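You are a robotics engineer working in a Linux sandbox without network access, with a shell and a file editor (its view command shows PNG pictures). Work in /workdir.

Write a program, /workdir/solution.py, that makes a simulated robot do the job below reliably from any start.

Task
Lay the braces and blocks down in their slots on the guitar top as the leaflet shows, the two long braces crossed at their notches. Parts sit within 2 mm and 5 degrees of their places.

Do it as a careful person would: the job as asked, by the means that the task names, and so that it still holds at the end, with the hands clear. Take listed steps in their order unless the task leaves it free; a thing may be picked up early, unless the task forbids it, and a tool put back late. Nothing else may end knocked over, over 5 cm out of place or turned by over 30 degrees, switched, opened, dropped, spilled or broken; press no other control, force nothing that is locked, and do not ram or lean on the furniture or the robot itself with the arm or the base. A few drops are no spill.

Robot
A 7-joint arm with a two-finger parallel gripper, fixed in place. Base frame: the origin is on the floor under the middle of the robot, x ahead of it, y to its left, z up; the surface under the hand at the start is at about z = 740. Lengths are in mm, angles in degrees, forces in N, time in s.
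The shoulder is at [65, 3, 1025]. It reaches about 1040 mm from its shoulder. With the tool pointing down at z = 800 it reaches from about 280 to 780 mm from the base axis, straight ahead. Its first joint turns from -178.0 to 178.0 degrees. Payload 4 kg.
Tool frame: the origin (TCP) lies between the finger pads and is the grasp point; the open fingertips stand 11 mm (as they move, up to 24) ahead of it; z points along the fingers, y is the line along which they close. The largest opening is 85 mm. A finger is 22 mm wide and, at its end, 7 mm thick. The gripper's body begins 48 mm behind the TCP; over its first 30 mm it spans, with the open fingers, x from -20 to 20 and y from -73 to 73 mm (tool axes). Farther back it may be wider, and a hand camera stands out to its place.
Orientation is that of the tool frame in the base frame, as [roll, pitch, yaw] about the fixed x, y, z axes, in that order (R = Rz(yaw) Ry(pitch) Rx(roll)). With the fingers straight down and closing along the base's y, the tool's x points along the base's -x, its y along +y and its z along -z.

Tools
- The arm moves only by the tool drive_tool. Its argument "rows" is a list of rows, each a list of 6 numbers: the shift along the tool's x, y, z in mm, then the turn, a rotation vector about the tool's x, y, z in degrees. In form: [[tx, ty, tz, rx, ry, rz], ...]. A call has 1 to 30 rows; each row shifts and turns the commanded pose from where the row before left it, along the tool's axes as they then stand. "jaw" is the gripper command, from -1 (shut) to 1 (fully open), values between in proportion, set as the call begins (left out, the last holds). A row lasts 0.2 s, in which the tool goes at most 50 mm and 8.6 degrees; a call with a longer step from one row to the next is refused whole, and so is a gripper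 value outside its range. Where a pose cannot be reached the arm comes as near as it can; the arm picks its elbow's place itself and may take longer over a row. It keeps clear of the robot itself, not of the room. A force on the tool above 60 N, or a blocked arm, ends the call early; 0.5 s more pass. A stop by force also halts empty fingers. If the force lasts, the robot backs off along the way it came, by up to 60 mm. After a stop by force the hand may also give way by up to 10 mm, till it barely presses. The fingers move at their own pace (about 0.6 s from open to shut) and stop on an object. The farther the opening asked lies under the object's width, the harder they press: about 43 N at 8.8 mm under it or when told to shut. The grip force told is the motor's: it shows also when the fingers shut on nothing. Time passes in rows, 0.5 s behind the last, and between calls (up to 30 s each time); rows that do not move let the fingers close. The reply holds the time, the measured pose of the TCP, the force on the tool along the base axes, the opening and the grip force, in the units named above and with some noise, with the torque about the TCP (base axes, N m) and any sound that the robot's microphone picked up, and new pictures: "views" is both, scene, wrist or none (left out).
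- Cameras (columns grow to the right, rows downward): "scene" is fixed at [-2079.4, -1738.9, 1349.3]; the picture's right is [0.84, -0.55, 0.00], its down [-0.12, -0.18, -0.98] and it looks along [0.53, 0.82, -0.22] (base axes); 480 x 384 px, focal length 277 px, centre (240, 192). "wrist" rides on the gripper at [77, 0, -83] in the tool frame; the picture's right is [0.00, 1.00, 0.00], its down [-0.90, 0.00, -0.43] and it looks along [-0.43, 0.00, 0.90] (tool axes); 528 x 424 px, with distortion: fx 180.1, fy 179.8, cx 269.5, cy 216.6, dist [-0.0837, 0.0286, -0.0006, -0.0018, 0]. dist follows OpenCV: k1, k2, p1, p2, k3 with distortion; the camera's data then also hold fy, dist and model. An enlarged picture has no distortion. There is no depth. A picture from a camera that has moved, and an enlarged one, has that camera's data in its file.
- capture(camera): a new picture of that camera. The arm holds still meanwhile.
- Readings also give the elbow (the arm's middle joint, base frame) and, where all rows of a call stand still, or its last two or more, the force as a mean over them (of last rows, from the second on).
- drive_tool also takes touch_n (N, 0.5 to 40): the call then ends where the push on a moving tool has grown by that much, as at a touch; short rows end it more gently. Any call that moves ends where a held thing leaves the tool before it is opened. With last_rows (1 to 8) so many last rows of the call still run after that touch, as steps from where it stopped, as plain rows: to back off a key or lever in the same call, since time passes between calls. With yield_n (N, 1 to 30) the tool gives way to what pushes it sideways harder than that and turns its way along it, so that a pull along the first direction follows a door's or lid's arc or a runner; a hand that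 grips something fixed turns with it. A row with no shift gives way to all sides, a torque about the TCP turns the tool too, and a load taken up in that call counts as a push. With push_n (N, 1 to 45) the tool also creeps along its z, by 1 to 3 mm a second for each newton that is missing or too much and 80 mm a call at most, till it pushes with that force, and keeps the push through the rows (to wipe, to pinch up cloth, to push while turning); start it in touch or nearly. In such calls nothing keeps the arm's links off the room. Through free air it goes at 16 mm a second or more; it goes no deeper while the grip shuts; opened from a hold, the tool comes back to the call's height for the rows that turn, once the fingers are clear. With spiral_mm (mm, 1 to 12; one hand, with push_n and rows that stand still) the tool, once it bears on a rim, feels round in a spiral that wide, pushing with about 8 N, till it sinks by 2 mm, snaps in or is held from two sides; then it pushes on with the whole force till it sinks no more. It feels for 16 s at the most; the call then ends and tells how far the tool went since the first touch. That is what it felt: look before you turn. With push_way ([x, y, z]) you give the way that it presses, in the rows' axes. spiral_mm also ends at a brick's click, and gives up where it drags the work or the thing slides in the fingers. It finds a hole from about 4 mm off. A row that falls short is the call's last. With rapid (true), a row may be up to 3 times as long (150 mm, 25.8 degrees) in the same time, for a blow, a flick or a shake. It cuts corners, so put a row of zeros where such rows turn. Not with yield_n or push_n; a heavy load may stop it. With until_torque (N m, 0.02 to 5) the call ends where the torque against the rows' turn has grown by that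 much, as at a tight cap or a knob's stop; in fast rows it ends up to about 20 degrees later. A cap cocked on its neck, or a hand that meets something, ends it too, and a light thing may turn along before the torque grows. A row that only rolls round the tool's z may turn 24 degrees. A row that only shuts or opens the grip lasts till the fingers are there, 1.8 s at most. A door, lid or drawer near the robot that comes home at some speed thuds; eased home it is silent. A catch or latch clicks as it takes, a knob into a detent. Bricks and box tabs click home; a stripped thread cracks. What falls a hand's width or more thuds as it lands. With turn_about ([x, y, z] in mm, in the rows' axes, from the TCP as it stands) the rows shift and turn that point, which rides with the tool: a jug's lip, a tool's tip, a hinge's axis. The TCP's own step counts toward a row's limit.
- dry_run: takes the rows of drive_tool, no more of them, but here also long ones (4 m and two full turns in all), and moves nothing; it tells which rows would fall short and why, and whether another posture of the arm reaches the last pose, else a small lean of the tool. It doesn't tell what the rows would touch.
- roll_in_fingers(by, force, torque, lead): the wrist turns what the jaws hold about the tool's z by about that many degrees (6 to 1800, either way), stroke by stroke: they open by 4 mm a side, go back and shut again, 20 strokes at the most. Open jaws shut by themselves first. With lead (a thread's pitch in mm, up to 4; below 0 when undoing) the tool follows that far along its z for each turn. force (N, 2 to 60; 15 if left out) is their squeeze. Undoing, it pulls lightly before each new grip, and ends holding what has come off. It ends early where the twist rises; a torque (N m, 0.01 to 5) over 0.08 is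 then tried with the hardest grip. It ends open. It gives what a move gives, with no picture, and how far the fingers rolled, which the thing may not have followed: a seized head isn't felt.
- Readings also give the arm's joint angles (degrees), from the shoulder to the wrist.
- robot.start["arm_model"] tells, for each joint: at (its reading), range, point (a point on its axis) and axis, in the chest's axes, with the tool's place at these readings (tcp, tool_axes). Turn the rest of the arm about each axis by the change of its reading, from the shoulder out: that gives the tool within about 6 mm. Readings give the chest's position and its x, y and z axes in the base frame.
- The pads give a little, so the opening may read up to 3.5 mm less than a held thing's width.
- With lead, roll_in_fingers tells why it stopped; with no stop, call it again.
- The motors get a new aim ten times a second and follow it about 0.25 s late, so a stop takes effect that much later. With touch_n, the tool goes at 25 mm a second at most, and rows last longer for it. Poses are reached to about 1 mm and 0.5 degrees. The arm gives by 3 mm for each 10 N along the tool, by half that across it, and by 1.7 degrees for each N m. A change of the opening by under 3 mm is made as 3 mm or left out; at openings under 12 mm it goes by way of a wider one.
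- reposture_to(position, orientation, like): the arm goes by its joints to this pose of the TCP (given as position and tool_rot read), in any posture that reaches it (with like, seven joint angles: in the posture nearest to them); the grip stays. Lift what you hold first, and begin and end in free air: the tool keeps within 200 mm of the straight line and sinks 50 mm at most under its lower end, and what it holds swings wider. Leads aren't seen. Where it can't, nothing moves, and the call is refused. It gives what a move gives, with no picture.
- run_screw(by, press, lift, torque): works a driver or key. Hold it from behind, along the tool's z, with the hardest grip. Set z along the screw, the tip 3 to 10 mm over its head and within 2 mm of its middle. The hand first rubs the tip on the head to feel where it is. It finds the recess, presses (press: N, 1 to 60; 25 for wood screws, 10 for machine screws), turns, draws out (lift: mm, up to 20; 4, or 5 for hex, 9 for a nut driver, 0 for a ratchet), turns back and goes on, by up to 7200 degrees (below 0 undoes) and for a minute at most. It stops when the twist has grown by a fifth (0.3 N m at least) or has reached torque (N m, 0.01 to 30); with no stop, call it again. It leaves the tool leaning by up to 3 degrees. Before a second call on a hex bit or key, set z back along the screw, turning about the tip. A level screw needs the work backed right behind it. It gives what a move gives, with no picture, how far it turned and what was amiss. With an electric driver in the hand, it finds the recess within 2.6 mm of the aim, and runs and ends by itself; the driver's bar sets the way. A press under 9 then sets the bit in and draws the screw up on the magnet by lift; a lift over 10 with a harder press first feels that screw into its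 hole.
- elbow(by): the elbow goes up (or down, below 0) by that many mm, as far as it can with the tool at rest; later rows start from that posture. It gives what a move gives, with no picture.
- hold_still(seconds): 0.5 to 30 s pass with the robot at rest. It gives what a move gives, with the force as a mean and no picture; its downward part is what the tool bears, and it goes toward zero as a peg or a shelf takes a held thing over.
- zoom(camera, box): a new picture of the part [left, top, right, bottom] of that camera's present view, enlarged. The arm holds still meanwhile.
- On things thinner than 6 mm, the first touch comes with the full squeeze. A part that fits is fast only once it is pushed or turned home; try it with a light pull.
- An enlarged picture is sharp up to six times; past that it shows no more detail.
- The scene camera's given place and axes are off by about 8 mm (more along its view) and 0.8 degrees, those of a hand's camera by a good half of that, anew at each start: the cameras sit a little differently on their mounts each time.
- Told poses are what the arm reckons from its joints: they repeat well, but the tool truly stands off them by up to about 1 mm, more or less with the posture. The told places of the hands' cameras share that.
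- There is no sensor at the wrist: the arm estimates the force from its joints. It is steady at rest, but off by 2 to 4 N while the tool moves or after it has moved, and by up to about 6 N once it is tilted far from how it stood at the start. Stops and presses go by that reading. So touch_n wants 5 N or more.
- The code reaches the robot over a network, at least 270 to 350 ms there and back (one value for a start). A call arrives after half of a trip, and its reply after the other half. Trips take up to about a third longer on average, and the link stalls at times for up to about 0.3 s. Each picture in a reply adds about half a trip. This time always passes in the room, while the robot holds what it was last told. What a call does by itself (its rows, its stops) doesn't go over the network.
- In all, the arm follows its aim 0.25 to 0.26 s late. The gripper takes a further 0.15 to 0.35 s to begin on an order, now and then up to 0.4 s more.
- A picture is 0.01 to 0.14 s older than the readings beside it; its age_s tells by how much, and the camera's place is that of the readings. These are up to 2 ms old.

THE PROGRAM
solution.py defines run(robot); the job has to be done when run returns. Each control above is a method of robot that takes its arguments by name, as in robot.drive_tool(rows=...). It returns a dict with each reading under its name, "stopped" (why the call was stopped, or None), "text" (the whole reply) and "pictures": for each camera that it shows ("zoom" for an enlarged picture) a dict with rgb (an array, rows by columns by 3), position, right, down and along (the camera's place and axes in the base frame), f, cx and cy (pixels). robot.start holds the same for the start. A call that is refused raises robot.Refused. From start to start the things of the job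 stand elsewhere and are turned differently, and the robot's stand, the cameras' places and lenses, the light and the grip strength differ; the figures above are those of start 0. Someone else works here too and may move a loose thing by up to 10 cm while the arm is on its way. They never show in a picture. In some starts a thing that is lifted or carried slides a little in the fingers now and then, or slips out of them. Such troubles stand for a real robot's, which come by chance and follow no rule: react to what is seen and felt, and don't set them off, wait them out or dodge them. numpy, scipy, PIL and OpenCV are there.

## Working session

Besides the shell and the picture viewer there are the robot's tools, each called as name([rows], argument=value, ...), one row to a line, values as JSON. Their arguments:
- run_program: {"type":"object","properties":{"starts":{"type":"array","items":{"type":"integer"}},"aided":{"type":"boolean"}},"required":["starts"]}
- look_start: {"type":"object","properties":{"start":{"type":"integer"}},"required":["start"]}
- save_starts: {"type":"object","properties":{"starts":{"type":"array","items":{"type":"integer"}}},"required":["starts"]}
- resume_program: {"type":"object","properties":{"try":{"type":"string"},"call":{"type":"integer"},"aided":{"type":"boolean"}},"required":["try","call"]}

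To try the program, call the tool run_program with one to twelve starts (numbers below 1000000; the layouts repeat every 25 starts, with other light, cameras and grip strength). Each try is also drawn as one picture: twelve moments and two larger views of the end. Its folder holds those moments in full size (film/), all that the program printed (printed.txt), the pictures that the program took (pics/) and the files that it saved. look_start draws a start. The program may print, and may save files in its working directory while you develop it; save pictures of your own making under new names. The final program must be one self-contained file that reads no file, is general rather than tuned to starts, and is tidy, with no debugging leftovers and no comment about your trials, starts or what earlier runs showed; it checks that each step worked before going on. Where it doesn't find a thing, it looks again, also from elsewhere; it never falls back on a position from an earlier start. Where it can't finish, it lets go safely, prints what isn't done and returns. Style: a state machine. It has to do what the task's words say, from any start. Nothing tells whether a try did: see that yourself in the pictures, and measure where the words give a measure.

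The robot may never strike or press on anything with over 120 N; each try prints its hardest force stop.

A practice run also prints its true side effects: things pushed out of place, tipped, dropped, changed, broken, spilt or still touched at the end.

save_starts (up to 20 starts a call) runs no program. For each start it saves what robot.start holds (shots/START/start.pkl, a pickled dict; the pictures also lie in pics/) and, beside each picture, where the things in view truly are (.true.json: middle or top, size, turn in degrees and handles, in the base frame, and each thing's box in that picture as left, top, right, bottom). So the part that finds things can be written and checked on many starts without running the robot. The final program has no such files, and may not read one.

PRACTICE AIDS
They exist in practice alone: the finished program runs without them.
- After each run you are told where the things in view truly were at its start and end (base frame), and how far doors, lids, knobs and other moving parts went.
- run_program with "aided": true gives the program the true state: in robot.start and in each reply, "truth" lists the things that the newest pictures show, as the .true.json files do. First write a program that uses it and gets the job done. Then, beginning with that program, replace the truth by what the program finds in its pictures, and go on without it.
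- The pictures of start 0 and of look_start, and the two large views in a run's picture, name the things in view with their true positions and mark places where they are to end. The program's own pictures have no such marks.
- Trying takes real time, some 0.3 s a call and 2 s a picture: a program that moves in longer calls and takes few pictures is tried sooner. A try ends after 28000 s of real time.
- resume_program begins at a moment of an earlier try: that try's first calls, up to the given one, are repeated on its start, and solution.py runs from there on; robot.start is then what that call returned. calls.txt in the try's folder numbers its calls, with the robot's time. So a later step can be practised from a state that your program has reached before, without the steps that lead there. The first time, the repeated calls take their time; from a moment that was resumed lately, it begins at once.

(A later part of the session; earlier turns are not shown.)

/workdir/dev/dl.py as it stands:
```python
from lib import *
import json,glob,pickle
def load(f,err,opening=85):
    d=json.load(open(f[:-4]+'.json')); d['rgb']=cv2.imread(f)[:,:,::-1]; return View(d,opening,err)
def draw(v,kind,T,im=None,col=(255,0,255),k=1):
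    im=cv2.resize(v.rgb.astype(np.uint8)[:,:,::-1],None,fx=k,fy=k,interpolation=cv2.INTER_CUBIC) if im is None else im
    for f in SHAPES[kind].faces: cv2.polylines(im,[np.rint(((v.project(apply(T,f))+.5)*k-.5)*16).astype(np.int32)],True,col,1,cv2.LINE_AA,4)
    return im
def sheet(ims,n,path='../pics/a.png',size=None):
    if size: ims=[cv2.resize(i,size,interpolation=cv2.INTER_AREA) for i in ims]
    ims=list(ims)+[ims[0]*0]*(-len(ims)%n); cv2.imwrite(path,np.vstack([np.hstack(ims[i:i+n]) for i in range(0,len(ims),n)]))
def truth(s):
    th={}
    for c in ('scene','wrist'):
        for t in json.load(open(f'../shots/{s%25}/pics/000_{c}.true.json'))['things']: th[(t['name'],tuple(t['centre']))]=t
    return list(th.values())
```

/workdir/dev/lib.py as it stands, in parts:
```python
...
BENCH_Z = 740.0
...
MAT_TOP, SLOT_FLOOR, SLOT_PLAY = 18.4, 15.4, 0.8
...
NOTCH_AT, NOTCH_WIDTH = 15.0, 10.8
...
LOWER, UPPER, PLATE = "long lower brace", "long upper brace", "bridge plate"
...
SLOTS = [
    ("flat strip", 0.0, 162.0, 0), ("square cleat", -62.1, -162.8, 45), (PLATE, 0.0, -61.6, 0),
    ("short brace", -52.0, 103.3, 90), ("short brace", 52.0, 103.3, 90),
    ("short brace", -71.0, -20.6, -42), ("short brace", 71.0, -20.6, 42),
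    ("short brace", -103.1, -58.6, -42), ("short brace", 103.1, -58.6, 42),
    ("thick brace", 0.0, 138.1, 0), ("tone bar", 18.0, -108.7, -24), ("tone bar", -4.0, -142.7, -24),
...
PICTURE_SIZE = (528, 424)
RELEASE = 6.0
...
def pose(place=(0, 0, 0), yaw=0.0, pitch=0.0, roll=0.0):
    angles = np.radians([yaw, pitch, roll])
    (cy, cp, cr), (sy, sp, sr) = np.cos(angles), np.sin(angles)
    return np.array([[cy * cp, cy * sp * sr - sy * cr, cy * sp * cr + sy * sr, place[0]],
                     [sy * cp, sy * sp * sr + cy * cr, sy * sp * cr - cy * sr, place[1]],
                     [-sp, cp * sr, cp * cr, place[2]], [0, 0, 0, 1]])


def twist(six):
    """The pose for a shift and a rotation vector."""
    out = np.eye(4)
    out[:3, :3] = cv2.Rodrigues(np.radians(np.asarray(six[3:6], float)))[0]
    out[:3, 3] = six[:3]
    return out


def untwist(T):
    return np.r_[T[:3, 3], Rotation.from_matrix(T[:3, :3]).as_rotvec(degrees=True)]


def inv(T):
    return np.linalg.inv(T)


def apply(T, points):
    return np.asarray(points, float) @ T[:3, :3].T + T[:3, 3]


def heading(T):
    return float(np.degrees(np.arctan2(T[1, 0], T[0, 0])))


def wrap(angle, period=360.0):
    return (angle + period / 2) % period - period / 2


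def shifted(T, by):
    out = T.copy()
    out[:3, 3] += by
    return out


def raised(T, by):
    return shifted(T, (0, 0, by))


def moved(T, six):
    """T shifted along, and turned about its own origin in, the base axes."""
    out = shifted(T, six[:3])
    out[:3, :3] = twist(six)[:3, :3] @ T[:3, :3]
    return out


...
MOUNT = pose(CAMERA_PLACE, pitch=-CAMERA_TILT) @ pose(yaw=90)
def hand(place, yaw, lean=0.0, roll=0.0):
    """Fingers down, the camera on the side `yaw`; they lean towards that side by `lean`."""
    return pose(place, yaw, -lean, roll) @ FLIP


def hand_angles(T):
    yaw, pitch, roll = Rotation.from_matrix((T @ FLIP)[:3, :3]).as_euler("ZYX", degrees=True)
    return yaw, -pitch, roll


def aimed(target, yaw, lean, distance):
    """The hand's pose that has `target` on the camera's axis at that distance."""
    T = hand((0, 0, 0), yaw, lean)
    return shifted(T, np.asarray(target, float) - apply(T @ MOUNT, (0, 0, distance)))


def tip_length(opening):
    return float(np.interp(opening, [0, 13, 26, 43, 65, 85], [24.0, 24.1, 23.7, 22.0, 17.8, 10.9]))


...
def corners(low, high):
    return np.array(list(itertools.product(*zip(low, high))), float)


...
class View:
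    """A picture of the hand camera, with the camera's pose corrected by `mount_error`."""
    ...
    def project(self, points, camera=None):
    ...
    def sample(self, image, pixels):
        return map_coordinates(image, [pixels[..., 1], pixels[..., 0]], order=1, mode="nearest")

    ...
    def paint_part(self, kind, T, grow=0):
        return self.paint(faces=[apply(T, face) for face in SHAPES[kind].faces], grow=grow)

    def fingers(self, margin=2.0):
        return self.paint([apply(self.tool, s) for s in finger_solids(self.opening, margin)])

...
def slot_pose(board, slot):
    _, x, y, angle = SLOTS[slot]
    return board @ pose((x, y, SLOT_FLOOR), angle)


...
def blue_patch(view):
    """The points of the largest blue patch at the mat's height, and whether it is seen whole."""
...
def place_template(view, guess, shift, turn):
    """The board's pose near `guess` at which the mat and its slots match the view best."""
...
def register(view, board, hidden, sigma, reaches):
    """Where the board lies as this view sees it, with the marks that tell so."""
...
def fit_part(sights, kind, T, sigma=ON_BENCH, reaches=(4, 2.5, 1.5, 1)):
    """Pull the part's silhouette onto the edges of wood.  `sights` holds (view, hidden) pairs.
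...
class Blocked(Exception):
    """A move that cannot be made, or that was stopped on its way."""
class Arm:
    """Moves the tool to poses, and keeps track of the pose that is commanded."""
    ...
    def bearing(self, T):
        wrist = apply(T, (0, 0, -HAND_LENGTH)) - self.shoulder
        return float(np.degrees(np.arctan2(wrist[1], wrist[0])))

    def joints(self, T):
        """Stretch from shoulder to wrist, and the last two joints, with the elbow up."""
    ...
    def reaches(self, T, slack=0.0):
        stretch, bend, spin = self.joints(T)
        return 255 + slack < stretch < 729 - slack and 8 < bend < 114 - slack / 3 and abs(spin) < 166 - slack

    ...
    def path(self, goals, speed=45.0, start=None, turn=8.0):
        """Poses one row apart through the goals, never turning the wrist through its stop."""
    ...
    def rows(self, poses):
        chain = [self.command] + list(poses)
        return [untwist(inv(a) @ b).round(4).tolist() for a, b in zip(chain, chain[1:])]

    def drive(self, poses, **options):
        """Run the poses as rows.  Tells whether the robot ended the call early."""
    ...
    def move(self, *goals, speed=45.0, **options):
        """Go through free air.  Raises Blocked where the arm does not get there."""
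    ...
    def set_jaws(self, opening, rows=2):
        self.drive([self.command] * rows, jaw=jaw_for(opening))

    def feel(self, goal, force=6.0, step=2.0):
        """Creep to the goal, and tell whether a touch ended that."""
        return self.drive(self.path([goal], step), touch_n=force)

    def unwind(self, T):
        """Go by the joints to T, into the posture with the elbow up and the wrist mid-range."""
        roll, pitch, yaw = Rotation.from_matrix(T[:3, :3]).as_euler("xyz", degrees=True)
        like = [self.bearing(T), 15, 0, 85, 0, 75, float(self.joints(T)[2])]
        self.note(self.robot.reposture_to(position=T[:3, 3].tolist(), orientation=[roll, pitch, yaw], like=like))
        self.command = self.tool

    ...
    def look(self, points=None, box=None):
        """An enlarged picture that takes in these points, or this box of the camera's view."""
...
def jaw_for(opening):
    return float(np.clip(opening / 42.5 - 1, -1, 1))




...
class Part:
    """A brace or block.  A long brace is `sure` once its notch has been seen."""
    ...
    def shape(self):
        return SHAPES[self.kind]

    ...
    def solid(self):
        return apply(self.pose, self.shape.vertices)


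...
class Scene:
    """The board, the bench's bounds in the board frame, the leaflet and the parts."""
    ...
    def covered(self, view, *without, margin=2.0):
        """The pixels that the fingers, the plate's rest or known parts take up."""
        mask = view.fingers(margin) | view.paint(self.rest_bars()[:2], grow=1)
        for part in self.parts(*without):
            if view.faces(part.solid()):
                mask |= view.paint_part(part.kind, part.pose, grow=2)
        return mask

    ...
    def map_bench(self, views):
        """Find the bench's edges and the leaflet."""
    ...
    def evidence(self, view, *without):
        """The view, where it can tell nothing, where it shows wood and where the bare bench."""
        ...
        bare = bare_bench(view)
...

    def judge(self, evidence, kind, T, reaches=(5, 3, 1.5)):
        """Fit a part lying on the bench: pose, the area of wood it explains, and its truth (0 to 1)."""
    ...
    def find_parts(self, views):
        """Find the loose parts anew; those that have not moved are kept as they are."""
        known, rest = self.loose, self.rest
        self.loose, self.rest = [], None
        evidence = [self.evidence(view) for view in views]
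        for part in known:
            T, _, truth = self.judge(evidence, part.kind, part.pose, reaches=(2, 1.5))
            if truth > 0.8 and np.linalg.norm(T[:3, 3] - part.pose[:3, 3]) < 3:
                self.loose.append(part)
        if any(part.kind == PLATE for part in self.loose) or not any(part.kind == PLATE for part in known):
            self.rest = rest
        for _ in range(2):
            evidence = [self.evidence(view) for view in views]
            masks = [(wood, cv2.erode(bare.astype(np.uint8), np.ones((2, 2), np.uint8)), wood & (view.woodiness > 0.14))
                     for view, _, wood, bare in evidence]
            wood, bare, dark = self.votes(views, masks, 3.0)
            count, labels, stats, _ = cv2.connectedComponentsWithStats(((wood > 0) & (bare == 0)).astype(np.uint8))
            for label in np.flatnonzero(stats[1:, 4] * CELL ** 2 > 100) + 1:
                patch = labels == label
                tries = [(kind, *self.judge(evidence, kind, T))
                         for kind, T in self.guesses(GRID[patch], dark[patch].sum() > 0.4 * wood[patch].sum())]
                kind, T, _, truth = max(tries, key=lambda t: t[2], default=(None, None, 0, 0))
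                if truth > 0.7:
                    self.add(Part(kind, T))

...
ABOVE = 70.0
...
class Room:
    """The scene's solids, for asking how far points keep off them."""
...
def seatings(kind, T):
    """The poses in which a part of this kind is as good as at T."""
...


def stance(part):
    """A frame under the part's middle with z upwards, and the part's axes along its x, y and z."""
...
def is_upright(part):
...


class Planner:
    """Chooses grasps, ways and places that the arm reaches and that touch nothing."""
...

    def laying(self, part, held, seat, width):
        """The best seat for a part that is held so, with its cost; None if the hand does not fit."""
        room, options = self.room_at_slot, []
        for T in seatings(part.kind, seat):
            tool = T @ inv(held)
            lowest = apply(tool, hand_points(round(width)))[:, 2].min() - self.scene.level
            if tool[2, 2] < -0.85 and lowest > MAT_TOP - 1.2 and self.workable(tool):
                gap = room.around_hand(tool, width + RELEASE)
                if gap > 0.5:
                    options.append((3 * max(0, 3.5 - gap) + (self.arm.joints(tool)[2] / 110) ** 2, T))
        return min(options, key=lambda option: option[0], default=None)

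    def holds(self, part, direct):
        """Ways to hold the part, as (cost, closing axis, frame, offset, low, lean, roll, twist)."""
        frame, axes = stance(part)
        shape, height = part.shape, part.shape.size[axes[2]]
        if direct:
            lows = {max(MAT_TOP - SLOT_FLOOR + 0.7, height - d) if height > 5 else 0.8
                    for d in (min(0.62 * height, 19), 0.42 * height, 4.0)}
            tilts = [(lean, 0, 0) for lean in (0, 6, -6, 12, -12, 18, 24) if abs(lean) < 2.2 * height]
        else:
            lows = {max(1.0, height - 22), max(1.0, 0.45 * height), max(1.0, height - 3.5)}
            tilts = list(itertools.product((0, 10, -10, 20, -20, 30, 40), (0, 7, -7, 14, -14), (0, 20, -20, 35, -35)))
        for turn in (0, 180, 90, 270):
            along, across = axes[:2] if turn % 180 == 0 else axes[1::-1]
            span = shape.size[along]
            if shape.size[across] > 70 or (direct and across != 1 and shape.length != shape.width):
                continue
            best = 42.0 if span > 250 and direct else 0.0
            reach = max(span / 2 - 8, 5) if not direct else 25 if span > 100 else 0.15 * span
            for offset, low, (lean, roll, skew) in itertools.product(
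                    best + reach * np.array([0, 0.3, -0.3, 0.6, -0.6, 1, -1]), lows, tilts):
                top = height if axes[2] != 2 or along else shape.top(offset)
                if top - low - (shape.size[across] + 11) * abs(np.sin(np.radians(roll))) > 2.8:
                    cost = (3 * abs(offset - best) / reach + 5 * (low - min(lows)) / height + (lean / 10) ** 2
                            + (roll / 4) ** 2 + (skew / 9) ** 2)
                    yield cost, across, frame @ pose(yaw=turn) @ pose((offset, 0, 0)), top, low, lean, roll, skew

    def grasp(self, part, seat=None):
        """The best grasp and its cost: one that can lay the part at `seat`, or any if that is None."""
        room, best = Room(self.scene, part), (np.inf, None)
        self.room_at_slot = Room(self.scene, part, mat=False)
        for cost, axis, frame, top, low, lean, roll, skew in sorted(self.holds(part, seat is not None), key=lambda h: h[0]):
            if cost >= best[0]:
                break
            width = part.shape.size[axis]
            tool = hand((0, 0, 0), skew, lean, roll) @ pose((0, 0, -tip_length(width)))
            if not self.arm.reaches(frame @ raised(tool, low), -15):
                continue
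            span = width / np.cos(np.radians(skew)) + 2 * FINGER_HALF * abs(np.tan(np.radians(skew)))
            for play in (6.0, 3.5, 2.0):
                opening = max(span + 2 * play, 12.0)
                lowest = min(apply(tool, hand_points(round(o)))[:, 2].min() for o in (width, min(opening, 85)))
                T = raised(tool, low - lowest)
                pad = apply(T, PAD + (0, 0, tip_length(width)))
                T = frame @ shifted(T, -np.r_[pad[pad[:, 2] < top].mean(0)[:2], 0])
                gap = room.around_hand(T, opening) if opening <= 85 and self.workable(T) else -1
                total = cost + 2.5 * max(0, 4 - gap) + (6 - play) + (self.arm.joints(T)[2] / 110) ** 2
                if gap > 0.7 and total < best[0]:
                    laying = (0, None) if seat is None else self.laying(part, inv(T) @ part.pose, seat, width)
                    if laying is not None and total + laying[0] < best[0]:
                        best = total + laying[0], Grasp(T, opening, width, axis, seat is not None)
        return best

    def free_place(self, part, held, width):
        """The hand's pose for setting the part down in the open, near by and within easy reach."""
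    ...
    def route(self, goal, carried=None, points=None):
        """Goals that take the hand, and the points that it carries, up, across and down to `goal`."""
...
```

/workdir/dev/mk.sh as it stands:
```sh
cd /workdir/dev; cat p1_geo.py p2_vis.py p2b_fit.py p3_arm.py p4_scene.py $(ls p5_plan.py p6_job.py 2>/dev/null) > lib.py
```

```bash
cd /workdir/dev; python3 - <<'E'
s=open('p5_plan.py').read()
s=s.replace("if height > 5 else 0.8","if height > 5 else 1.0")
s=s.replace("lowest > MAT_TOP - 1.2 and","lowest > SLOT_FLOOR + 0.4 and")
s=s.replace("options.append((3 * max(0, 3.5 - gap) + (self.arm.joints(tool)[2] / 110) ** 2, T))","spin = self.arm.joints(tool)[2]\n                    options.append((3 * max(0, 3.5 - gap) + max(0, MAT_TOP - lowest) + (spin / 110) ** 2, T))")
s=s.replace('''        room, options = self.room_at_slot, []
''','''        room, options = room or Room(self.scene, part, mat=False), []
''').replace("def laying(self, part, held, seat, width):","def laying(self, part, held, seat, width, room=None):")
s=s.replace('''        room, best = Room(self.scene, part), (np.inf, None)
        self.room_at_slot = Room(self.scene, part, mat=False)
''','''        room, at_slot, best = Room(self.scene, part), Room(self.scene, part, mat=False), (np.inf, None)
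''').replace("seat, width)\n                    if laying","seat, width, at_slot)\n                    if laying")
open('p5_plan.py','w').write(s)
E
cat > p6_job.py <<'E'


# ------------------------------------------------------------------ the job
# Stations over the board: x, y, the camera's side, lean and distance.
CALIBRATION = [(-20, 0, 0, 22, 300), (0, 0, 100, 15, 260), (0, 90, 50, 0, 190),
               (0, -90, -50, 0, 190), (0, 0, -100, 15, 260)]
SURVEY = [(-70, -200, 3), (-70, -440, 3), (90, -440, 25), (90, -200, 25),
          (90, 200, 25), (90, 410, 25), (-70, 410, 3), (-70, 200, 3)]
HOVER = 32.0


class GiveUp(Exception):
    """The job cannot be finished."""


class Job:
    """A state machine: each state is a method that returns the next state."""

    def __init__(self, robot):
        self.robot, self.arm = robot, Arm(robot)
        self.scene = self.planner = None
        self.slot = self.part = self.grasp = self.held = self.seat = None
        self.tries = collections.Counter()

    def run(self):
        state = self.find_template
        while state is not None:
            try:
                log('state', state.__name__)
                state = state()
            except (Blocked, self.robot.Refused) as trouble:
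                log('TROUBLE', trouble)
                state = self.recover
            except GiveUp as reason:
                print("Not finished:", reason)
                state = None

    def count(self, what, limit):
        self.tries[what] += 1
        if self.tries[what] > limit:
            raise GiveUp(what)
        return self.tries[what]

    # -------------------------------------------------------------- helpers
    def travel(self, goal, opening=None):
        points = None if self.held is None else apply(self.held, self.part.shape.points[::3])
        goals = self.planner.route(goal, None if self.held is None else self.part, points)
        if goals is None:
            raise Blocked("no free way")
        self.arm.move(*goals, **({} if opening is None else {"jaw": jaw_for(opening)}))
        log('   at', np.round(self.arm.reply["joint angles"]).astype(int).tolist(), 'model', np.round(self.arm.joints(self.arm.tool)))

    def within_reach(self, T):
        """T, shifted to or from the shoulder as far as the arm needs."""
        outward = np.r_[(T[:3, 3] - self.arm.shoulder)[:2], 0]
        outward /= np.linalg.norm(outward)
        options = (shifted(T, outward * by) for by in sorted(range(-300, 301, 10), key=abs))
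        return next((option for option in options if self.arm.reaches(option, 4)), T)

    def look_at(self, *solids, margin=12.0):
        """A picture of the parts of these solids that the camera has ahead."""
        points = np.vstack(solids)
        return self.arm.look(np.vstack([points + step for step in corners((-margin, -margin, 0), (margin, margin, 1))]))

    def seat_of(self, slot):
        """The pose that the part is to have; the upper brace goes by the lower one's notch."""
        seat = slot_pose(self.scene.board, slot)
        if SLOTS[slot][0] == UPPER:
            miss = apply(self.scene.laid[slot - 1].pose, (NOTCH_AT, 0, 0)) - apply(seat, (NOTCH_AT, 0, 0))
            seat = shifted(seat, np.r_[np.clip(miss[:2], -0.7, 0.7), 0])
        return seat

    def board_in(self, view, hidden):
        """The board's pose as this view has it, which takes out what the arm is off by here."""
        board, marks = register(view, self.scene.board, hidden, (1.5, 1.5, 0.5, 0.05, 0.05, 0.3), (2.5, 1.5, 1))
        log('   reg', untwist(inv(self.scene.board) @ board).round(2), len(marks[0]), round(marks[3], 2))
        return board if len(marks[0]) > 15 else self.scene.board

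    # -------------------------------------------------------------- states: getting to know the bench
    def find_template(self):
        arm = self.arm
        attempt = self.count("the template was not found", 8)
        patch = blue_patch(View(self.robot.start["pictures"]["wrist"], arm.opening, np.zeros(6)))
        side = 0.0 if patch is None else heading(pose(yaw=0)) + np.degrees(np.arctan2(*(patch.mean(0) - arm.shoulder[:2])[::-1]))
        side += (0, 0, 45, -45, 90, -90, 20, -20)[attempt - 1]

        def round_shoulder(radius, angle, height):
            return arm.shoulder + apply(pose(yaw=angle), (radius, 0, height))

        step = (round_shoulder(370, arm.bearing(arm.tool), 60) - arm.tool[:3, 3]) / 8
        arm.drive([shifted(arm.tool, step * i) for i in range(1, 9)], jaw=1)
        arm.unwind(hand(round_shoulder(400, side, 45), side, 15))
        view = arm.look(box=[0, 0, *PICTURE_SIZE])
        patch = blue_patch(view)
        if patch is None:
            return self.find_template
        guess = pose((*cv2.minAreaRect(patch)[0], BENCH_Z), side)
        self.scene = Scene(place_template(view, guess, 60, np.arange(-180, 180, 4.0)))
        return self.calibrate

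    def calibrate(self):
        arm, board, views, boards = self.arm, self.scene.board, [], []
        self.scene = None
        for x, y, yaw, lean, distance in CALIBRATION:
            arm.move(aimed(apply(board, (x, y, MAT_TOP)), heading(board) + yaw, lean, distance))
            views.append(arm.look(box=[100, 70, 430, 335]))
            boards.append(place_template(views[-1], board, 24, np.arange(-4, 4.1, 1.0)))
        found = calibrate(views, boards, BENCH_Z)
        if found is None:
            return self.find_template
        over_mat = hand(apply(found[0], (60, 45, MAT_TOP + tip_length(0))), heading(board))
        arm.move(raised(over_mat, 60), raised(over_mat, 15), jaw=-1)
        touched = arm.feel(raised(over_mat, -6))
        level = arm.tool[2, 3] - tip_length(0) - MAT_TOP
        arm.move(raised(over_mat, 120))
        found = calibrate(views, boards, level) if touched and abs(level - BENCH_Z) < 5 else None
        if found is None:
            return self.find_template
        log('level', level, found[1].round(2))
        self.scene, arm.mount_error = Scene(found[0]), found[1]
        self.planner = Planner(arm, self.scene)
        return self.survey

    def survey(self):
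        arm, scene, views = self.arm, self.scene, []
        again = self.count("parts were not found where they had been seen", 40) - 1
        sway = np.array([np.sin(2.4 * again), np.sin(1.3 * again)]) * (30, 25)
        for x, y, lean in SURVEY:
            target = apply(scene.board, (x + sway[0], y + sway[1], 0))
            station = self.within_reach(aimed(target, heading(scene.board), lean, 330))
            if scene.bounds is None or views:
                arm.move(station, jaw=1)
            else:
                self.travel(station)
                arm.set_jaws(85, 3)
            views.append(arm.look(box=[45, 0, 485, 353]))
        if scene.leaflet is None:
            scene.map_bench(views)
        scene.find_parts(views)
        log('found', len(scene.loose), [p.kind[:6] for p in scene.loose], dump=dict(views=views, scene=scene))
        return self.choose

    # -------------------------------------------------------------- states: taking a part
    def choose(self):
        scene = self.scene
        self.slot = next((slot for slot in range(len(SLOTS)) if slot not in scene.laid), None)
        if self.slot is None:
            return self.finish
        kind = SLOTS[self.slot][0]
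        parts = [p for p in scene.loose if p.kind == kind or (kind in (LOWER, UPPER) and not p.sure)]
        if not parts:
            self.count(f"the {kind} was not found", 4)
            return self.survey
        self.count(f"the {kind} would not go into slot {self.slot + 1}", 25)
        if kind in (LOWER, UPPER) and not any(p.sure for p in parts):
            self.part = min(parts, key=lambda p: p.kind != kind)
            return self.read_notch
        parts = [p for p in parts if p.sure]
        for seat in (self.seat_of(self.slot), None):
            options = [(*self.planner.grasp(p, seat), p) for p in parts if seat is None or is_upright(p)]
            cost, self.grasp, self.part = min(options, key=lambda option: option[0], default=(0, None, None))
            if self.grasp is not None:
                log('SLOT', self.slot, kind, 'cost', round(cost, 1), self.grasp[1:], np.round(hand_angles(inv(self.part.pose) @ self.grasp.tool)))
                return self.approach
        return self.nudge

    def read_notch(self):
        """Tell the long braces and their ends apart, by a slanting look at the middle."""
        part, scene = self.part, self.scene
        first = 1 if apply(inv(part.pose), scene.board[:3, 3])[1] < 0 else -1
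        for side in (first, -first):
            yaw = heading(scene.board) + wrap(heading(part.pose) - heading(scene.board), 180)
            station = self.within_reach(aimed(apply(part.pose, (0, 85 * side, 0)), yaw, 15, 190))
            self.travel(station, 85)
            view = self.look_at(apply(part.pose, corners((-45, -5, 0), (45, 5, 16))))
            _, unknown, wood, bare = scene.evidence(view, part)
            T, _ = fit_part([(view, unknown)], LOWER, part.pose, (1e-3, 4, 1e-3, 1e-3, 1e-3, 2), (4, 2))
            options = [(kind, T @ pose(yaw=turn)) for kind in (LOWER, UPPER) for turn in (0, 180)]
            masks = [view.paint_part(*option) for option in options]
            notches = [np.any(masks, 0) & ~mask for mask in masks]
            open_share = [(notch & bare).sum() / max(notch.sum(), 1) for notch in notches]
            log('   notch', np.round(open_share, 2))
            second, best = np.argsort(open_share)[-2:]
            if open_share[best] > open_share[second] + 0.25:
                (part.kind, part.pose), part.sure = options[best], True
                return self.choose
        return self.survey

    def approach(self):
        """Look at the part from over it, and come down round it."""
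        arm, scene, part = self.arm, self.scene, self.part
        self.travel(raised(self.grasp.tool, ABOVE), self.grasp.opening)
        view = self.look_at(part.solid(), margin=20)
        T, _, truth = scene.judge([scene.evidence(view, part)], part.kind, part.pose)
        change = untwist(inv(part.pose) @ T)
        log('   look', change.round(2)[[0, 1, 5]], round(truth, 2))
        if truth < 0.75 or np.linalg.norm(change[:2]) > 6:
            return self.survey
        tool = T @ inv(part.pose) @ self.grasp.tool
        part.pose = T
        arm.move(raised(tool, ABOVE - 12))
        arm.feel(raised(tool, 6), 7, 5)
        arm.command = arm.tool
        arm.feel(tool, 7, 5)
        log('   down', untwist(inv(tool) @ arm.tool).round(2), arm.reply["stopped"])
        if arm.tool[2, 3] > tool[2, 3] + 1.5:
            arm.move(raised(arm.tool, ABOVE))
            return self.survey
        return self.grip

    def grip(self):
        arm, part, grasp = self.arm, self.part, self.grasp
        arm.set_jaws(0, 3)
        log('   grip', arm.opening, arm.reply["gripper_force"], arm.reply["force"])
        if not -4.5 < arm.opening - grasp.width < (2 if grasp.direct else grasp.opening - grasp.width - 3):
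            arm.set_jaws(grasp.opening, 3)
            arm.move(raised(arm.tool, ABOVE))
            return self.survey
        self.held = squared(inv(arm.tool) @ part.pose, part.shape, grasp.axis)
        if not grasp.direct:
            return self.set_down
        view = self.look_at(part.solid())
        T, share = fit_part([(view, self.scene.covered(view, part, margin=1))], part.kind, arm.tool @ self.held,
                            (1.5, 0.7, 1e-3, 1e-3, 1e-3, 0.5), (2, 1.5, 1))
        log('   gripfit', untwist(inv(arm.tool @ self.held) @ T).round(2)[[0, 1, 5]], round(share, 2))
        self.held = inv(arm.tool) @ T
        return self.carry

    # -------------------------------------------------------------- states: laying it
    def carry(self):
        """Bring the part beside its slot, and see both in one picture."""
        arm, scene, part = self.arm, self.scene, self.part
        laying = self.planner.laying(part, self.held, self.seat_of(self.slot), self.grasp.width)
        if laying is None:
            return self.set_down
        seat = laying[1]
        aside = seat[:3, 1] * (part.shape.width + 12) * np.sign(seat[:3, 1] @ (scene.board[:3, 3] - seat[:3, 3]) + 1e-6)
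        self.travel(shifted(raised(seat, HOVER), aside) @ inv(self.held))
        part.pose = arm.tool @ self.held
        view = self.look_at(part.solid(), apply(seat, part.shape.corners))
        part.pose = arm.tool @ self.held
        T, share = fit_part([(view, view.fingers(1))], part.kind, part.pose, (1.5, 0.7, 1e-3, 1e-3, 1e-3, 0.5), (2, 1.5, 1))
        log('   inhand', untwist(inv(part.pose) @ T).round(2)[[0, 1, 5]], round(share, 2), arm.opening, dump=dict(views=[view], held=self.held, kind=part.kind, scene=scene))
        part.pose, self.held = T, inv(arm.tool) @ T
        self.seat = self.board_in(view, scene.covered(view)) @ inv(scene.board) @ seat
        return self.lower

    def lower(self):
        """Feel the part down into the slot."""
        arm, part = self.arm, self.part
        goal = self.seat @ inv(self.held)
        entry = part.shape.height if part.kind == UPPER else MAT_TOP - SLOT_FLOOR
        arm.move(raised(goal, HOVER - 4))
        for height in (entry + 6, entry + 4, entry + 2):
            arm.command = arm.tool
            if arm.feel(raised(goal, height), 7, 5):
                break
            log('   step', untwist(inv(raised(goal, height)) @ arm.tool).round(2))
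        else:
            arm.command = arm.tool
            arm.feel(raised(goal, -4), 6, 2)
        log('   seat', untwist(inv(goal) @ arm.tool).round(2), arm.reply["force"], bool(arm.reply["stopped"]))
        if arm.tool[2, 3] - goal[2, 3] > 1.3 and part.kind != PLATE:
            arm.drive([arm.command] * 3, push_n=8, spiral_mm=2.5, push_way=(-arm.tool[2, :3]).tolist())
            arm.command = arm.tool
            log('   spiral', untwist(inv(goal) @ arm.tool).round(2), arm.reply["text"][:400])
        return self.release

    def release(self):
        arm, part = self.arm, self.part
        part.pose = arm.tool @ self.held
        arm.set_jaws(self.grasp.width + RELEASE, 3)
        self.held = None
        arm.move(raised(arm.tool, 8), raised(arm.tool, ABOVE))
        return self.check

    def check(self):
        """See that the part lies in its slot."""
        arm, scene, part = self.arm, self.scene, self.part
        seat = min(seatings(part.kind, slot_pose(scene.board, self.slot)), key=lambda T: -T[:3, 0] @ part.pose[:3, 0])
        part.pose = seat
        view = self.look_at(part.solid(), margin=25)
        board = self.board_in(view, scene.covered(view))
        seen = board @ inv(scene.board) @ seat
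        T, share = fit_part([(view, scene.covered(view, part, margin=1))], part.kind, seen, (2, 2, 1e-3, 1e-3, 1e-3, 2), (2.5, 1.5, 1))
        log('   check', untwist(inv(seen) @ T).round(2)[[0, 1, 5]], round(share, 2), dump=dict(views=[view], kind=part.kind, seen=seen, scene=scene))
        part.pose = scene.board @ inv(board) @ T
        scene.loose.remove(part)
        scene.laid[self.slot] = part
        return self.choose

    # -------------------------------------------------------------- states: getting a part within reach
    def set_down(self):
        """Put the part down in the open, to take it anew."""
        arm, part = self.arm, self.part
        place = self.planner.free_place(part, self.held, self.grasp.width)
        if place is None:
            raise GiveUp(f"there is no room to set the {part.kind} down")
        self.travel(raised(place, 25))
        arm.feel(raised(place, -8), 6, 3)
        frame, axes = stance(Part(part.kind, arm.tool @ self.held))
        part.pose = pose((*frame[:2, 3], self.scene.level), heading(frame))
        arm.move(raised(arm.tool, 1.2))
        arm.set_jaws(min(arm.opening + 20, 85), 3)
        self.held = None
        arm.move(raised(arm.tool, 8), raised(arm.tool, ABOVE))
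        return self.survey

    def nudge(self):
        """Swing a part that lies too close to something into the open."""
        arm = self.arm
        ends = self.planner.nudge(self.part)
        if ends is None:
            raise GiveUp(f"the {self.part.kind} cannot be reached")
        self.travel(raised(ends[0], ABOVE), 0)
        if not arm.feel(ends[0], 7, 5):
            arm.feel(ends[1], 10, 3)
        arm.move(raised(arm.tool, ABOVE))
        return self.survey

    def recover(self):
        raise GiveUp("blocked")

    def finish(self):
        self.travel(self.within_reach(aimed(apply(self.scene.board, (-20, 0, MAT_TOP)), heading(self.scene.board), 22, 300)), 85)
        self.arm.look(box=[100, 70, 430, 335])
        print("All braces and blocks lie in their slots.")


def squared(held, shape, axis):
    """The pose in the tool frame once the pads have squared the part up along this axis."""
    normal, middle = held[:3, axis] * np.sign(held[1, axis]), apply(held, (0, 0, shape.height / 2))
    pivot = middle - np.outer(held[:3, 0], held[:3, 0]) @ middle * (axis != 0)
    turn = np.cross(normal, (0, 1, 0))
    turn *= np.degrees(np.arccos(np.clip(normal[1], -1, 1))) / (np.linalg.norm(turn) + 1e-12)
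    return pose(pivot * (1, 0, 1)) @ twist(np.r_[0, 0, 0, turn]) @ pose(-pivot) @ held


def run(robot):
    Job(robot).run()
E
cat > devlog.py <<'E'


# ---- dev
import pickle as _pk, time as _tm
_N=[0]; _JOB=[]
def _pic(v):
    M=v.tool@MOUNT
    return dict(rgb=v.rgb.astype(np.uint8),f=v.focal[0],cx=v.centre[0]+.5,cy=v.centre[1]+.5,position=M[:3,3],right=M[:3,0],down=M[:3,1],along=M[:3,2],opening=v.opening,err=untwist(inv(M)@v.camera))
def _scene(S):
    return dict(board=S.board,bounds=S.bounds,leaflet=S.leaflet,rest=S.rest,loose=[(p.kind,p.pose,p.sure) for p in S.loose],laid={k:(p.kind,p.pose) for k,p in S.laid.items()})
def log(*a,dump=None):
    J=_JOB[0]; tag=''
    if dump:
        _N[0]+=1; d=dict(dump); d['views']=[_pic(v) for v in d['views']]; d['scene']=_scene(d['scene']); d['truth']=J.arm.last_truth
        tag=f' #{_N[0]}'; _pk.dump(d,open(f'd{_N[0]:03d}.pkl','wb'))
    with np.printoptions(suppress=True,linewidth=200), open('log.txt','a') as f: print(f"{J.arm.reply['time_s']:6.1f}",*a,tag,file=f)
def run(robot):
    J=Job(robot); _JOB.append(J); J.arm.last_truth=None; z=robot.zoom
    class R:
        def __getattr__(s,k): return getattr(robot,k)
        def zoom(s,**k):
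            r=z(**k); J.arm.last_truth=r.get('truth'); return r
    J.arm.robot=R()
    J.run()
E
cat >> mk.sh <<'E'
cat lib.py devlog.py > ../solution.py
E
sh mk.sh; python3 -c "import sys; sys.path.insert(0,'..'); import solution"
```

```text
(no output)
```

run_program(starts=[0], aided=true)

```text
start 0: the program ran to its end; ended at 231 s after 134 calls; force stops 0; side effects: none; picture: runs/010_start0/film.png
truly, at the start (base frame, mm): long lower brace middle [588.0, -111.0, 748.0], turned -47.0 degrees; long upper brace middle [209.0, -448.0, 748.0], turned -47.0 degrees; thick brace middle [651.0, -109.0, 749.0], turned -36.0 degrees; tone bar middle [347.0, -633.0, 747.0], turned -59.0 degrees; short brace middle [679.0, -3.0, 745.0], turned -22.0 degrees; short brace middle [684.0, -62.0, 745.0], turned -41.0 degrees; short brace middle [731.0, -114.0, 745.0], turned -30.0 degrees; flat strip middle [799.0, -31.0, 744.0], turned -34.0 degrees; neck block middle [375.0, -753.0, 760.0], turned 104.0 degrees; bridge plate middle [566.0, 33.0, 752.0], turned -46.0 degrees; plate rest middle [566.0, 33.0, 745.0], turned -46.0 degrees
truly, at the end (base frame, mm): long lower brace middle [588.0, -111.0, 748.0], turned -47.0 degrees; long upper brace middle [209.0, -448.0, 748.0], turned -47.0 degrees; thick brace middle [651.0, -109.0, 749.0], turned -36.0 degrees; short brace middle [62.0, -474.0, 745.0], turned -64.0 degrees; short brace middle [679.0, -3.0, 745.0], turned -22.0 degrees; short brace middle [684.0, -62.0, 745.0], turned -41.0 degrees; short brace middle [731.0, -114.0, 745.0], turned -30.0 degrees; flat strip middle [528.0, -183.0, 759.0], turned -45.0 degrees; neck block middle [375.0, -753.0, 760.0], turned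 104.0 degrees; bridge plate middle [566.0, 33.0, 752.0], turned -46.0 degrees; square cleat middle [254.0, -369.0, 758.0], turned 0.0 degrees; plate rest middle [566.0, 33.0, 745.0], turned -46.0 degrees; bracing leaflet middle [675.0, -522.0, 873.0], turned -125.0 degrees
Not finished: the bridge plate was not found
```

```bash
cd /workdir; cut -c1-220 runs/010_start0/log.txt | grep -v "state" | head -60; ls runs/010_start0 | head -30
```

```text
  39.5 level 740.1357159642525 [ 0.53 -6.68 -0.9  -0.75 -0.19 -0.41] 
  61.5 found 15 ['long l', 'square', 'long l', 'short ', 'thick ', 'short ', 'tail b', 'short ', 'flat s', 'tone b', 'short ', 'short ', 'tone b', 'short ', 'neck b']  #1
  61.5 SLOT 0 flat strip cost 0.5 (np.float64(28.0), np.float64(16.0), 1, True) [ 0.  6. -0.] 
  69.0    at [-1, 72, -1, 21, 4, 83, -34] model [724.  83. -33.] 
  69.0    look [-0.45  0.84  0.1 ] 1.0 
  75.5    down [-0.1   0.03  0.59 -0.03 -0.3   0.27] None 
  77.5    grip 16.0 43.4 [0.3, -1.8, 1.0] 
  77.5    gripfit [-0.22  0.01 -0.18] 1.0 
  81.9    at [-24, 38, -1, 101, 5, 37, -26] model [476.  37. -25.] 
  81.9    inhand [0.15 0.18 0.2 ] 0.61 16.0  #2
  81.9    reg [-0.37  0.64  0.53  0.   -0.04  0.02] 217 0.99 
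  85.4    step [ 0.08 -0.14 -0.18  0.19  0.16  0.12] 
  86.4    step [ 0.03  0.07 -0.39  0.19  0.16  0.12] 
  87.4    step [ 0.27 -0.07  0.04  0.09 -0.34  0.12] 
  89.8    seat [-0.53 -0.57  0.26 -0.29  0.36 -0.08] [-1.2, -1.0, 2.6] True 
  93.4    reg [-0.61  0.53  0.29  0.05 -0.04 -0.06] 268 1.0 
  93.4    check [ 0.    0.19 -0.12] 1.0  #3
  93.4 SLOT 1 square cleat cost 0.1 (np.float64(29.0), np.float64(17.0), 0, True) [90. -0.  0.] 
  98.4    at [-77, 32, 14, 108, -11, 42, -7] model [443.  42. -17.] 
  98.4    look [-0.5   0.56  4.35] 0.98 
 105.1    down [ 0.04 -0.37 -0.66  0.1  -0.   -0.18] None 
 107.0    grip 16.8 43.0 [-0.1, -1.0, 1.2] 
 107.0    gripfit [ 0.    0.27 -0.09] 0.5 
 110.7    at [-53, 31, 10, 116, -9, 34, -21] model [404.  34. -30.] 
 110.7    inhand [-0.   -0.07 -0.08] 0.7 16.8  #4
 110.7    reg [-0.06 -0.02 -0.62 -0.01 -0.    0.01] 55 0.96 
 114.2    step [0.   0.83 0.42 0.4  0.19 0.09] 
 115.2    step [-0.5  -1.07  0.32 -0.09 -0.11 -0.51] 
 116.2    step [-0.19  0.63 -0.68  0.   -0.11  0.09] 
 118.4    seat [ 0.41  0.33 -0.28 -0.1  -0.01  0.09] [-0.4, -1.1, 1.7] True 
 121.8    reg [-0.09 -0.11 -0.63 -0.   -0.   -0.1 ] 40 1.0 
 121.8    check [ 0.26  0.01 -0.05] 0.76  #5
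 125.2    at [-62, 26, 1, 89, -2, 62, 18] model [528.  62.  17.] 
 147.2 found 13 ['long l', 'long l', 'short ', 'thick ', 'short ', 'tail b', 'short ', 'tone b', 'short ', 'short ', 'tone b', 'short ', 'neck b']  #6
 153.3    at [-58, 21, 11, 98, -6, 59, 26] model [491.  59.  21.] 
 175.8 found 13 ['long l', 'long l', 'short ', 'thick ', 'short ', 'tail b', 'short ', 'tone b', 'short ', 'short ', 'tone b', 'short ', 'neck b']  #7
 182.1    at [-55, 29, 18, 86, -11, 64, 30] model [544.  63.  22.] 
 204.2 found 13 ['long l', 'long l', 'short ', 'thick ', 'short ', 'tail b', 'short ', 'tone b', 'short ', 'short ', 'tone b', 'short ', 'neck b']  #8
 209.8    at [-52, 26, 24, 92, -13, 62, 35] model [521.  61.  24.] 
 230.7 found 13 ['long l', 'long l', 'short ', 'thick ', 'short ', 'tail b', 'short ', 'tone b', 'short ', 'short ', 'tone b', 'short ', 'neck b']  #9
calls.txt
d001.pkl
d002.pkl
d003.pkl
d004.pkl
d005.pkl
d006.pkl
d007.pkl
d008.pkl
d009.pkl
film
film.png
log.txt
pics
printed.txt
solution.py
```

```bash
cd /workdir/dev; cat >> dl.py <<'E'
def loadd(f):
    D=pickle.load(open(f,'rb')); D['views']=[View(d,d['opening'],d['err']) for d in D['views']]; s=D['scene']; S=Scene(s['board']); S.bounds,S.leaflet,S.rest=s['bounds'],s['leaflet'],s['rest']
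    for k,T,sure in s['loose']: S.loose.append(Part(k,T)); S.loose[-1].sure=sure
    S.laid={i:Part(*v) for i,v in s['laid'].items()}; D['scene']=S; return D
def bgr(v): return v.rgb.astype(np.uint8)[:,:,::-1].copy()
def edge(im,m,col=(255,0,255)): cv2.drawContours(im,cv2.findContours(m.astype(np.uint8),cv2.RETR_LIST,1)[0],-1,col,1); return im
def crop(v,im,P,r,size=300):
    c=v.project(np.array(P,float)); return cv2.resize(cv2.getRectSubPix(im,(2*r,2*r),tuple(map(float,c))),(size,size),interpolation=cv2.INTER_CUBIC)
log=lambda *a,**k:None
E
cat > t12.py <<'E'
from dl import *
D=loadd('../runs/010_start0/d001.pkl'); S=D['scene']; ims=[]; P=(566,33,750)
for v in D['views'][4:]:
    _,u,w,b=S.evidence(v); ims.append(crop(v,bgr(v),P,45,264)); ims.append(crop(v,np.dstack([u,b,w]).astype(np.uint8)*255,P,45,264))
    q=v.project(np.array([566,33,754.])); print(v.sample(v.woodiness,q[None]),v.sample(v.warm,q[None]),v.sample(v.brightness,q[None]))
top=np.hstack(ims[2:]); row=[]
for n in (2,4,5):
    D=loadd(f'../runs/010_start0/d00{n}.pkl'); v=D['views'][0]; T=v.tool@D['held'] if 'held' in D else D['seen']
    row.append(cv2.resize(edge(draw(v,D['kind'],T),v.fingers(1),(0,255,255)),(528,424)))
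cv2.imwrite('../pics/a.png',np.vstack([top,np.hstack(row)]))
E
python3 t12.py; sed -n 52,62p ../runs/010_start0/calls.txt | cut -c1-250
```

```text
[0.12215498] [17.360271] [57.378323]
[0.06737664] [14.525665] [95.53025]
[0.07630613] [14.558331] [83.125656]
[0.1392495] [19.762136] [56.079296]
52 100.1 s drive_tool
53 103.5 s drive_tool
54 105.1 s drive_tool
55 107.0 s drive_tool
56 107.3 s zoom
57 110.7 s drive_tool
58 111.0 s zoom
59 112.2 s drive_tool
60 114.2 s drive_tool
61 115.2 s drive_tool
62 116.2 s drive_tool
```

View /workdir/pics/a.png

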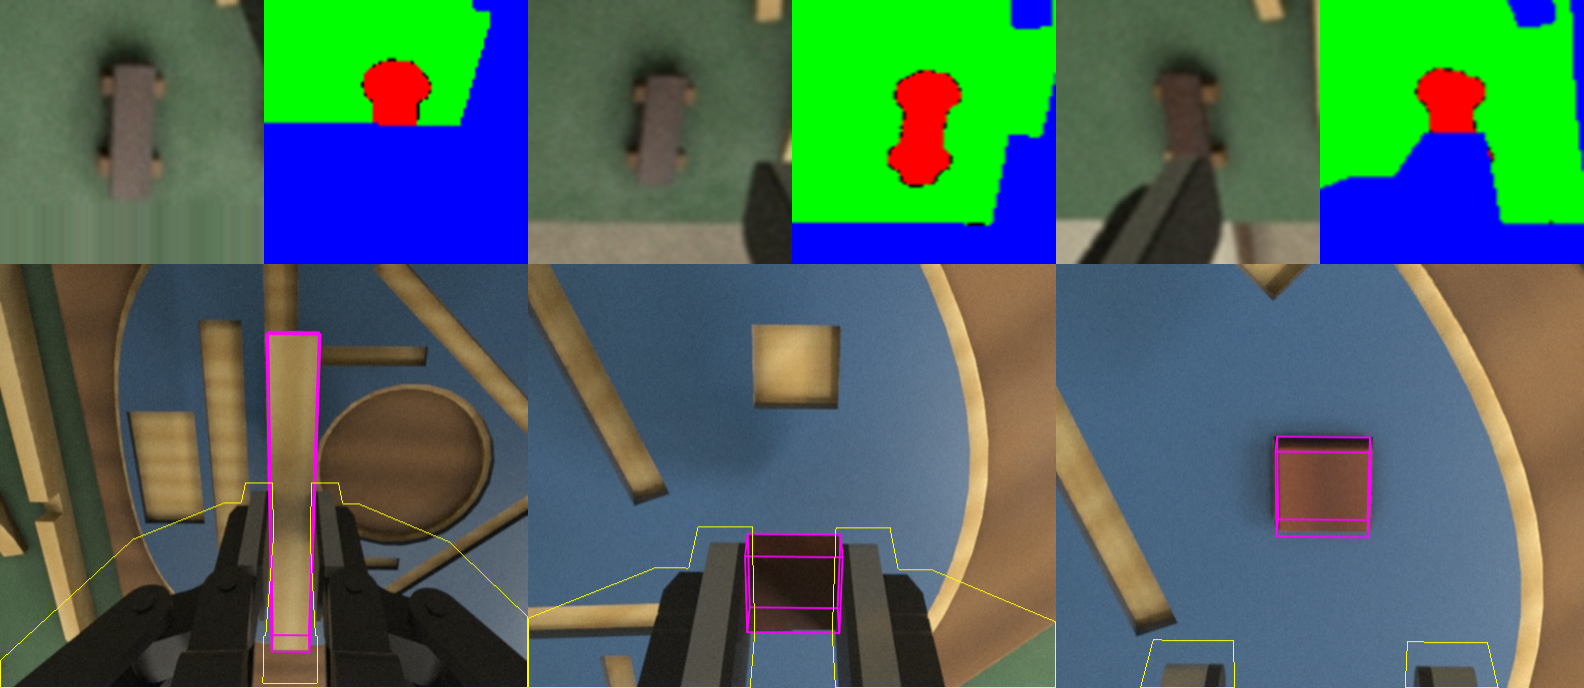

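```bash
cd /workdir/dev; python3 - <<'E'
s=open('p4_scene.py').read()
s=s.replace("wood & (view.woodiness > 0.14))","wood & (2 * view.warm > view.yellow))")
open('p4_scene.py','w').write(s)
E
sh mk.sh; cat > x_fine.py <<'E'
import pickle
def run(robot):
    arm=Arm(robot); rng=np.random.default_rng(0); out=[]
    T=arm.tool.copy(); d=(np.array([430,0,1085.])-T[:3,3])/6; arm.drive([shifted(T,d*i) for i in range(1,7)])
    arm.unwind(hand((450,0,1000),0,0))
    for P,yaw in (((400,-150,860),-30),((470,100,860),60)):
      for mode in ('plain','touch','still','lateral','back'):
        arm.drive(arm.path([hand(np.array(P)+(20,20,40),yaw+5),hand(P,yaw)])); base=arm.command; out.append((mode,None,None,None))
        for i in range(9):
            lat=np.r_[rng.uniform(-.6,.6,2),0,0,0,rng.uniform(-.3,.3)] if mode in('lateral','back') else np.zeros(6)
            g=moved(raised(base,-2.5*i),lat)
            if mode=='touch': arm.drive([g],touch_n=7)
            elif mode=='still': arm.drive([g,g,g,g])
            elif mode=='back': arm.drive([raised(g,3),raised(g,3),g])
            else: arm.drive([g])
            out.append((mode,g,arm.tool,arm.reply['joint angles']))
    pickle.dump(out,open('o.pkl','wb'))
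E
cat lib.py x_fine.py > ../solution.py
```

```text
(no output)
```

run_program(starts=[0], aided=true)

```text
start 0: the program ran to its end; ended at 146 s after 102 calls; force stops 0; side effects: none; picture: runs/011_start0/film.png
truly, at the start (base frame, mm): long lower brace middle [588.0, -111.0, 748.0], turned -47.0 degrees; long upper brace middle [209.0, -448.0, 748.0], turned -47.0 degrees; thick brace middle [651.0, -109.0, 749.0], turned -36.0 degrees; tone bar middle [347.0, -633.0, 747.0], turned -59.0 degrees; short brace middle [679.0, -3.0, 745.0], turned -22.0 degrees; short brace middle [684.0, -62.0, 745.0], turned -41.0 degrees; short brace middle [731.0, -114.0, 745.0], turned -30.0 degrees; flat strip middle [799.0, -31.0, 744.0], turned -34.0 degrees; neck block middle [375.0, -753.0, 760.0], turned 104.0 degrees; bridge plate middle [566.0, 33.0, 752.0], turned -46.0 degrees; plate rest middle [566.0, 33.0, 745.0], turned -46.0 degrees
truly, at the end (base frame, mm): long lower brace middle [588.0, -111.0, 748.0], turned -47.0 degrees; long upper brace middle [209.0, -448.0, 748.0], turned -47.0 degrees; thick brace middle [651.0, -109.0, 749.0], turned -36.0 degrees; short brace middle [679.0, -3.0, 745.0], turned -22.0 degrees; short brace middle [684.0, -62.0, 745.0], turned -41.0 degrees; short brace middle [731.0, -114.0, 745.0], turned -30.0 degrees; neck block middle [375.0, -753.0, 760.0], turned 104.0 degrees; bridge plate middle [566.0, 33.0, 752.0], turned -46.0 degrees; plate rest middle [566.0, 33.0, 745.0], turned -46.0 degrees
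```

```bash
cd /workdir/dev; cat > t13.py <<'E'
from dl import *
o=pickle.load(open(sorted(glob.glob('../runs/*/o.pkl'))[-1],'rb')); rows=[]
def show():
    if rows:
        R=np.array(rows); print(m); 
        for k,n in ((0,'x'),(1,'y'),(2,'z'),(5,'yaw')): print('  ',n,' '.join(f'{v:5.2f}' for v in R[:,k]))
for mode,g,T,q in o:
    if g is None: show(); rows=[]; m=mode; continue
    rows.append(np.r_[T[:3,3]-g[:3,3],untwist(T@inv(g))[3:]])
show()
E
python3 t13.py
```

```text
plain
   x  0.20  0.40  0.20  0.30  0.60  0.70  0.80  0.90  0.80
   y  0.20  0.30  0.30  0.10  0.30  0.30  0.20  0.20  0.40
   z -0.40 -0.20 -0.20 -1.00 -0.60 -0.30 -0.20 -0.40 -0.70
   yaw -0.10 -0.10 -0.10 -0.10 -0.10 -0.10 -0.10 -0.10 -0.10
touch
   x  0.20  0.30  0.60  0.40  0.60  0.40  0.60 -0.10  0.20
   y  0.20  0.40  0.10  0.20  0.00  0.10  0.00  0.70  0.10
   z -0.50 -0.30 -0.30 -0.30 -0.40 -0.30  0.10 -0.20 -0.90
   yaw -0.10 -0.10 -0.10 -0.10 -0.10 -0.10 -0.10 -0.10 -0.10
still
   x  0.20  0.70  0.70  0.40  0.50  0.70  0.70  0.70  0.60
   y  0.60  0.50  0.60  0.70  0.70  0.60  0.60  0.60  0.50
   z -0.70 -0.40 -0.50 -0.40 -0.60 -0.80 -0.10 -0.70  0.00
   yaw -0.10 -0.10 -0.10 -0.10 -0.10 -0.10 -0.10 -0.10 -0.10
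lateral
   x  0.24  0.88  0.77 -0.02  0.47  0.89  0.34  0.75  0.36
   y  1.18  0.62  0.62  0.62  1.06  0.56  1.19  1.20  1.14
   z -0.30 -0.20 -0.80 -0.30 -0.50 -0.40  0.00 -0.50 -0.30
   yaw  0.18 -0.35 -0.13  0.20 -0.24 -0.12  0.18 -0.19  0.10
back
   x  1.12  0.57  0.73  0.42  0.77  0.79  0.73  1.00  0.61
   y  0.98  0.93  0.57  0.73  0.81  1.19  0.63  0.50  0.65
   z -0.30 -0.40 -0.70 -0.70 -0.40 -0.90 -0.40 -0.30 -0.30
   yaw -0.09 -0.28 -0.39 -0.26  0.11  0.07 -0.07 -0.17 -0.24
plain
   x  1.20  1.60  1.20  1.70  1.70  1.70  1.70  1.40  1.60
   y  1.10  1.00  0.90  0.90  1.00  1.00  0.90  0.90  1.00
   z -0.50 -0.50 -0.50 -0.30 -0.60 -0.30 -0.40 -0.50 -0.50
   yaw -0.20 -0.20 -0.20 -0.20 -0.20 -0.20 -0.20 -0.20 -0.20
touch
   x  1.20  1.40  1.20  1.70  1.60  1.40  1.30  1.10  1.60
   y  1.00  1.00  0.90  1.00  1.20  1.20  1.20  1.20  1.10
   z -0.60 -0.60 -0.30 -0.90 -0.40  0.10 -0.60 -0.60 -0.40
   yaw -0.10 -0.10 -0.10 -0.10 -0.10 -0.10 -0.10 -0.10 -0.10
still
   x  1.30  1.40  1.50  1.50  1.60  1.80  1.70  1.30  1.20
   y  1.30  1.30  1.50  1.40  1.40  1.30  1.50  1.90  1.20
   z -0.60 -0.10 -0.80 -0.20 -0.80 -0.10 -0.30 -0.60 -0.30
   yaw -0.20 -0.20 -0.20 -0.20 -0.20 -0.20 -0.20 -0.20 -0.20
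lateral
   x  1.40  1.44  1.81  1.20  1.46  1.67  1.27  1.39  1.06
   y  1.62  1.32  1.16  1.94  1.07  1.65  0.95  1.46  1.85
   z -0.60 -0.60 -0.50 -0.50 -0.40 -0.10 -0.10 -0.30 -0.30
   yaw  0.23 -0.03 -0.05  0.10 -0.32 -0.16  0.20 -0.10  0.05
back
   x  1.50  1.10  1.78  2.09  1.96  1.32  1.51  1.24  1.85
   y  0.86  1.62  1.56  1.04  1.52  1.23  1.32  1.09  1.47
   z -1.10 -0.60 -0.90 -0.70 -0.50 -0.70 -0.60 -0.40 -0.50
   yaw -0.07 -0.03 -0.04 -0.11 -0.17 -0.13 -0.24 -0.26 -0.16
```

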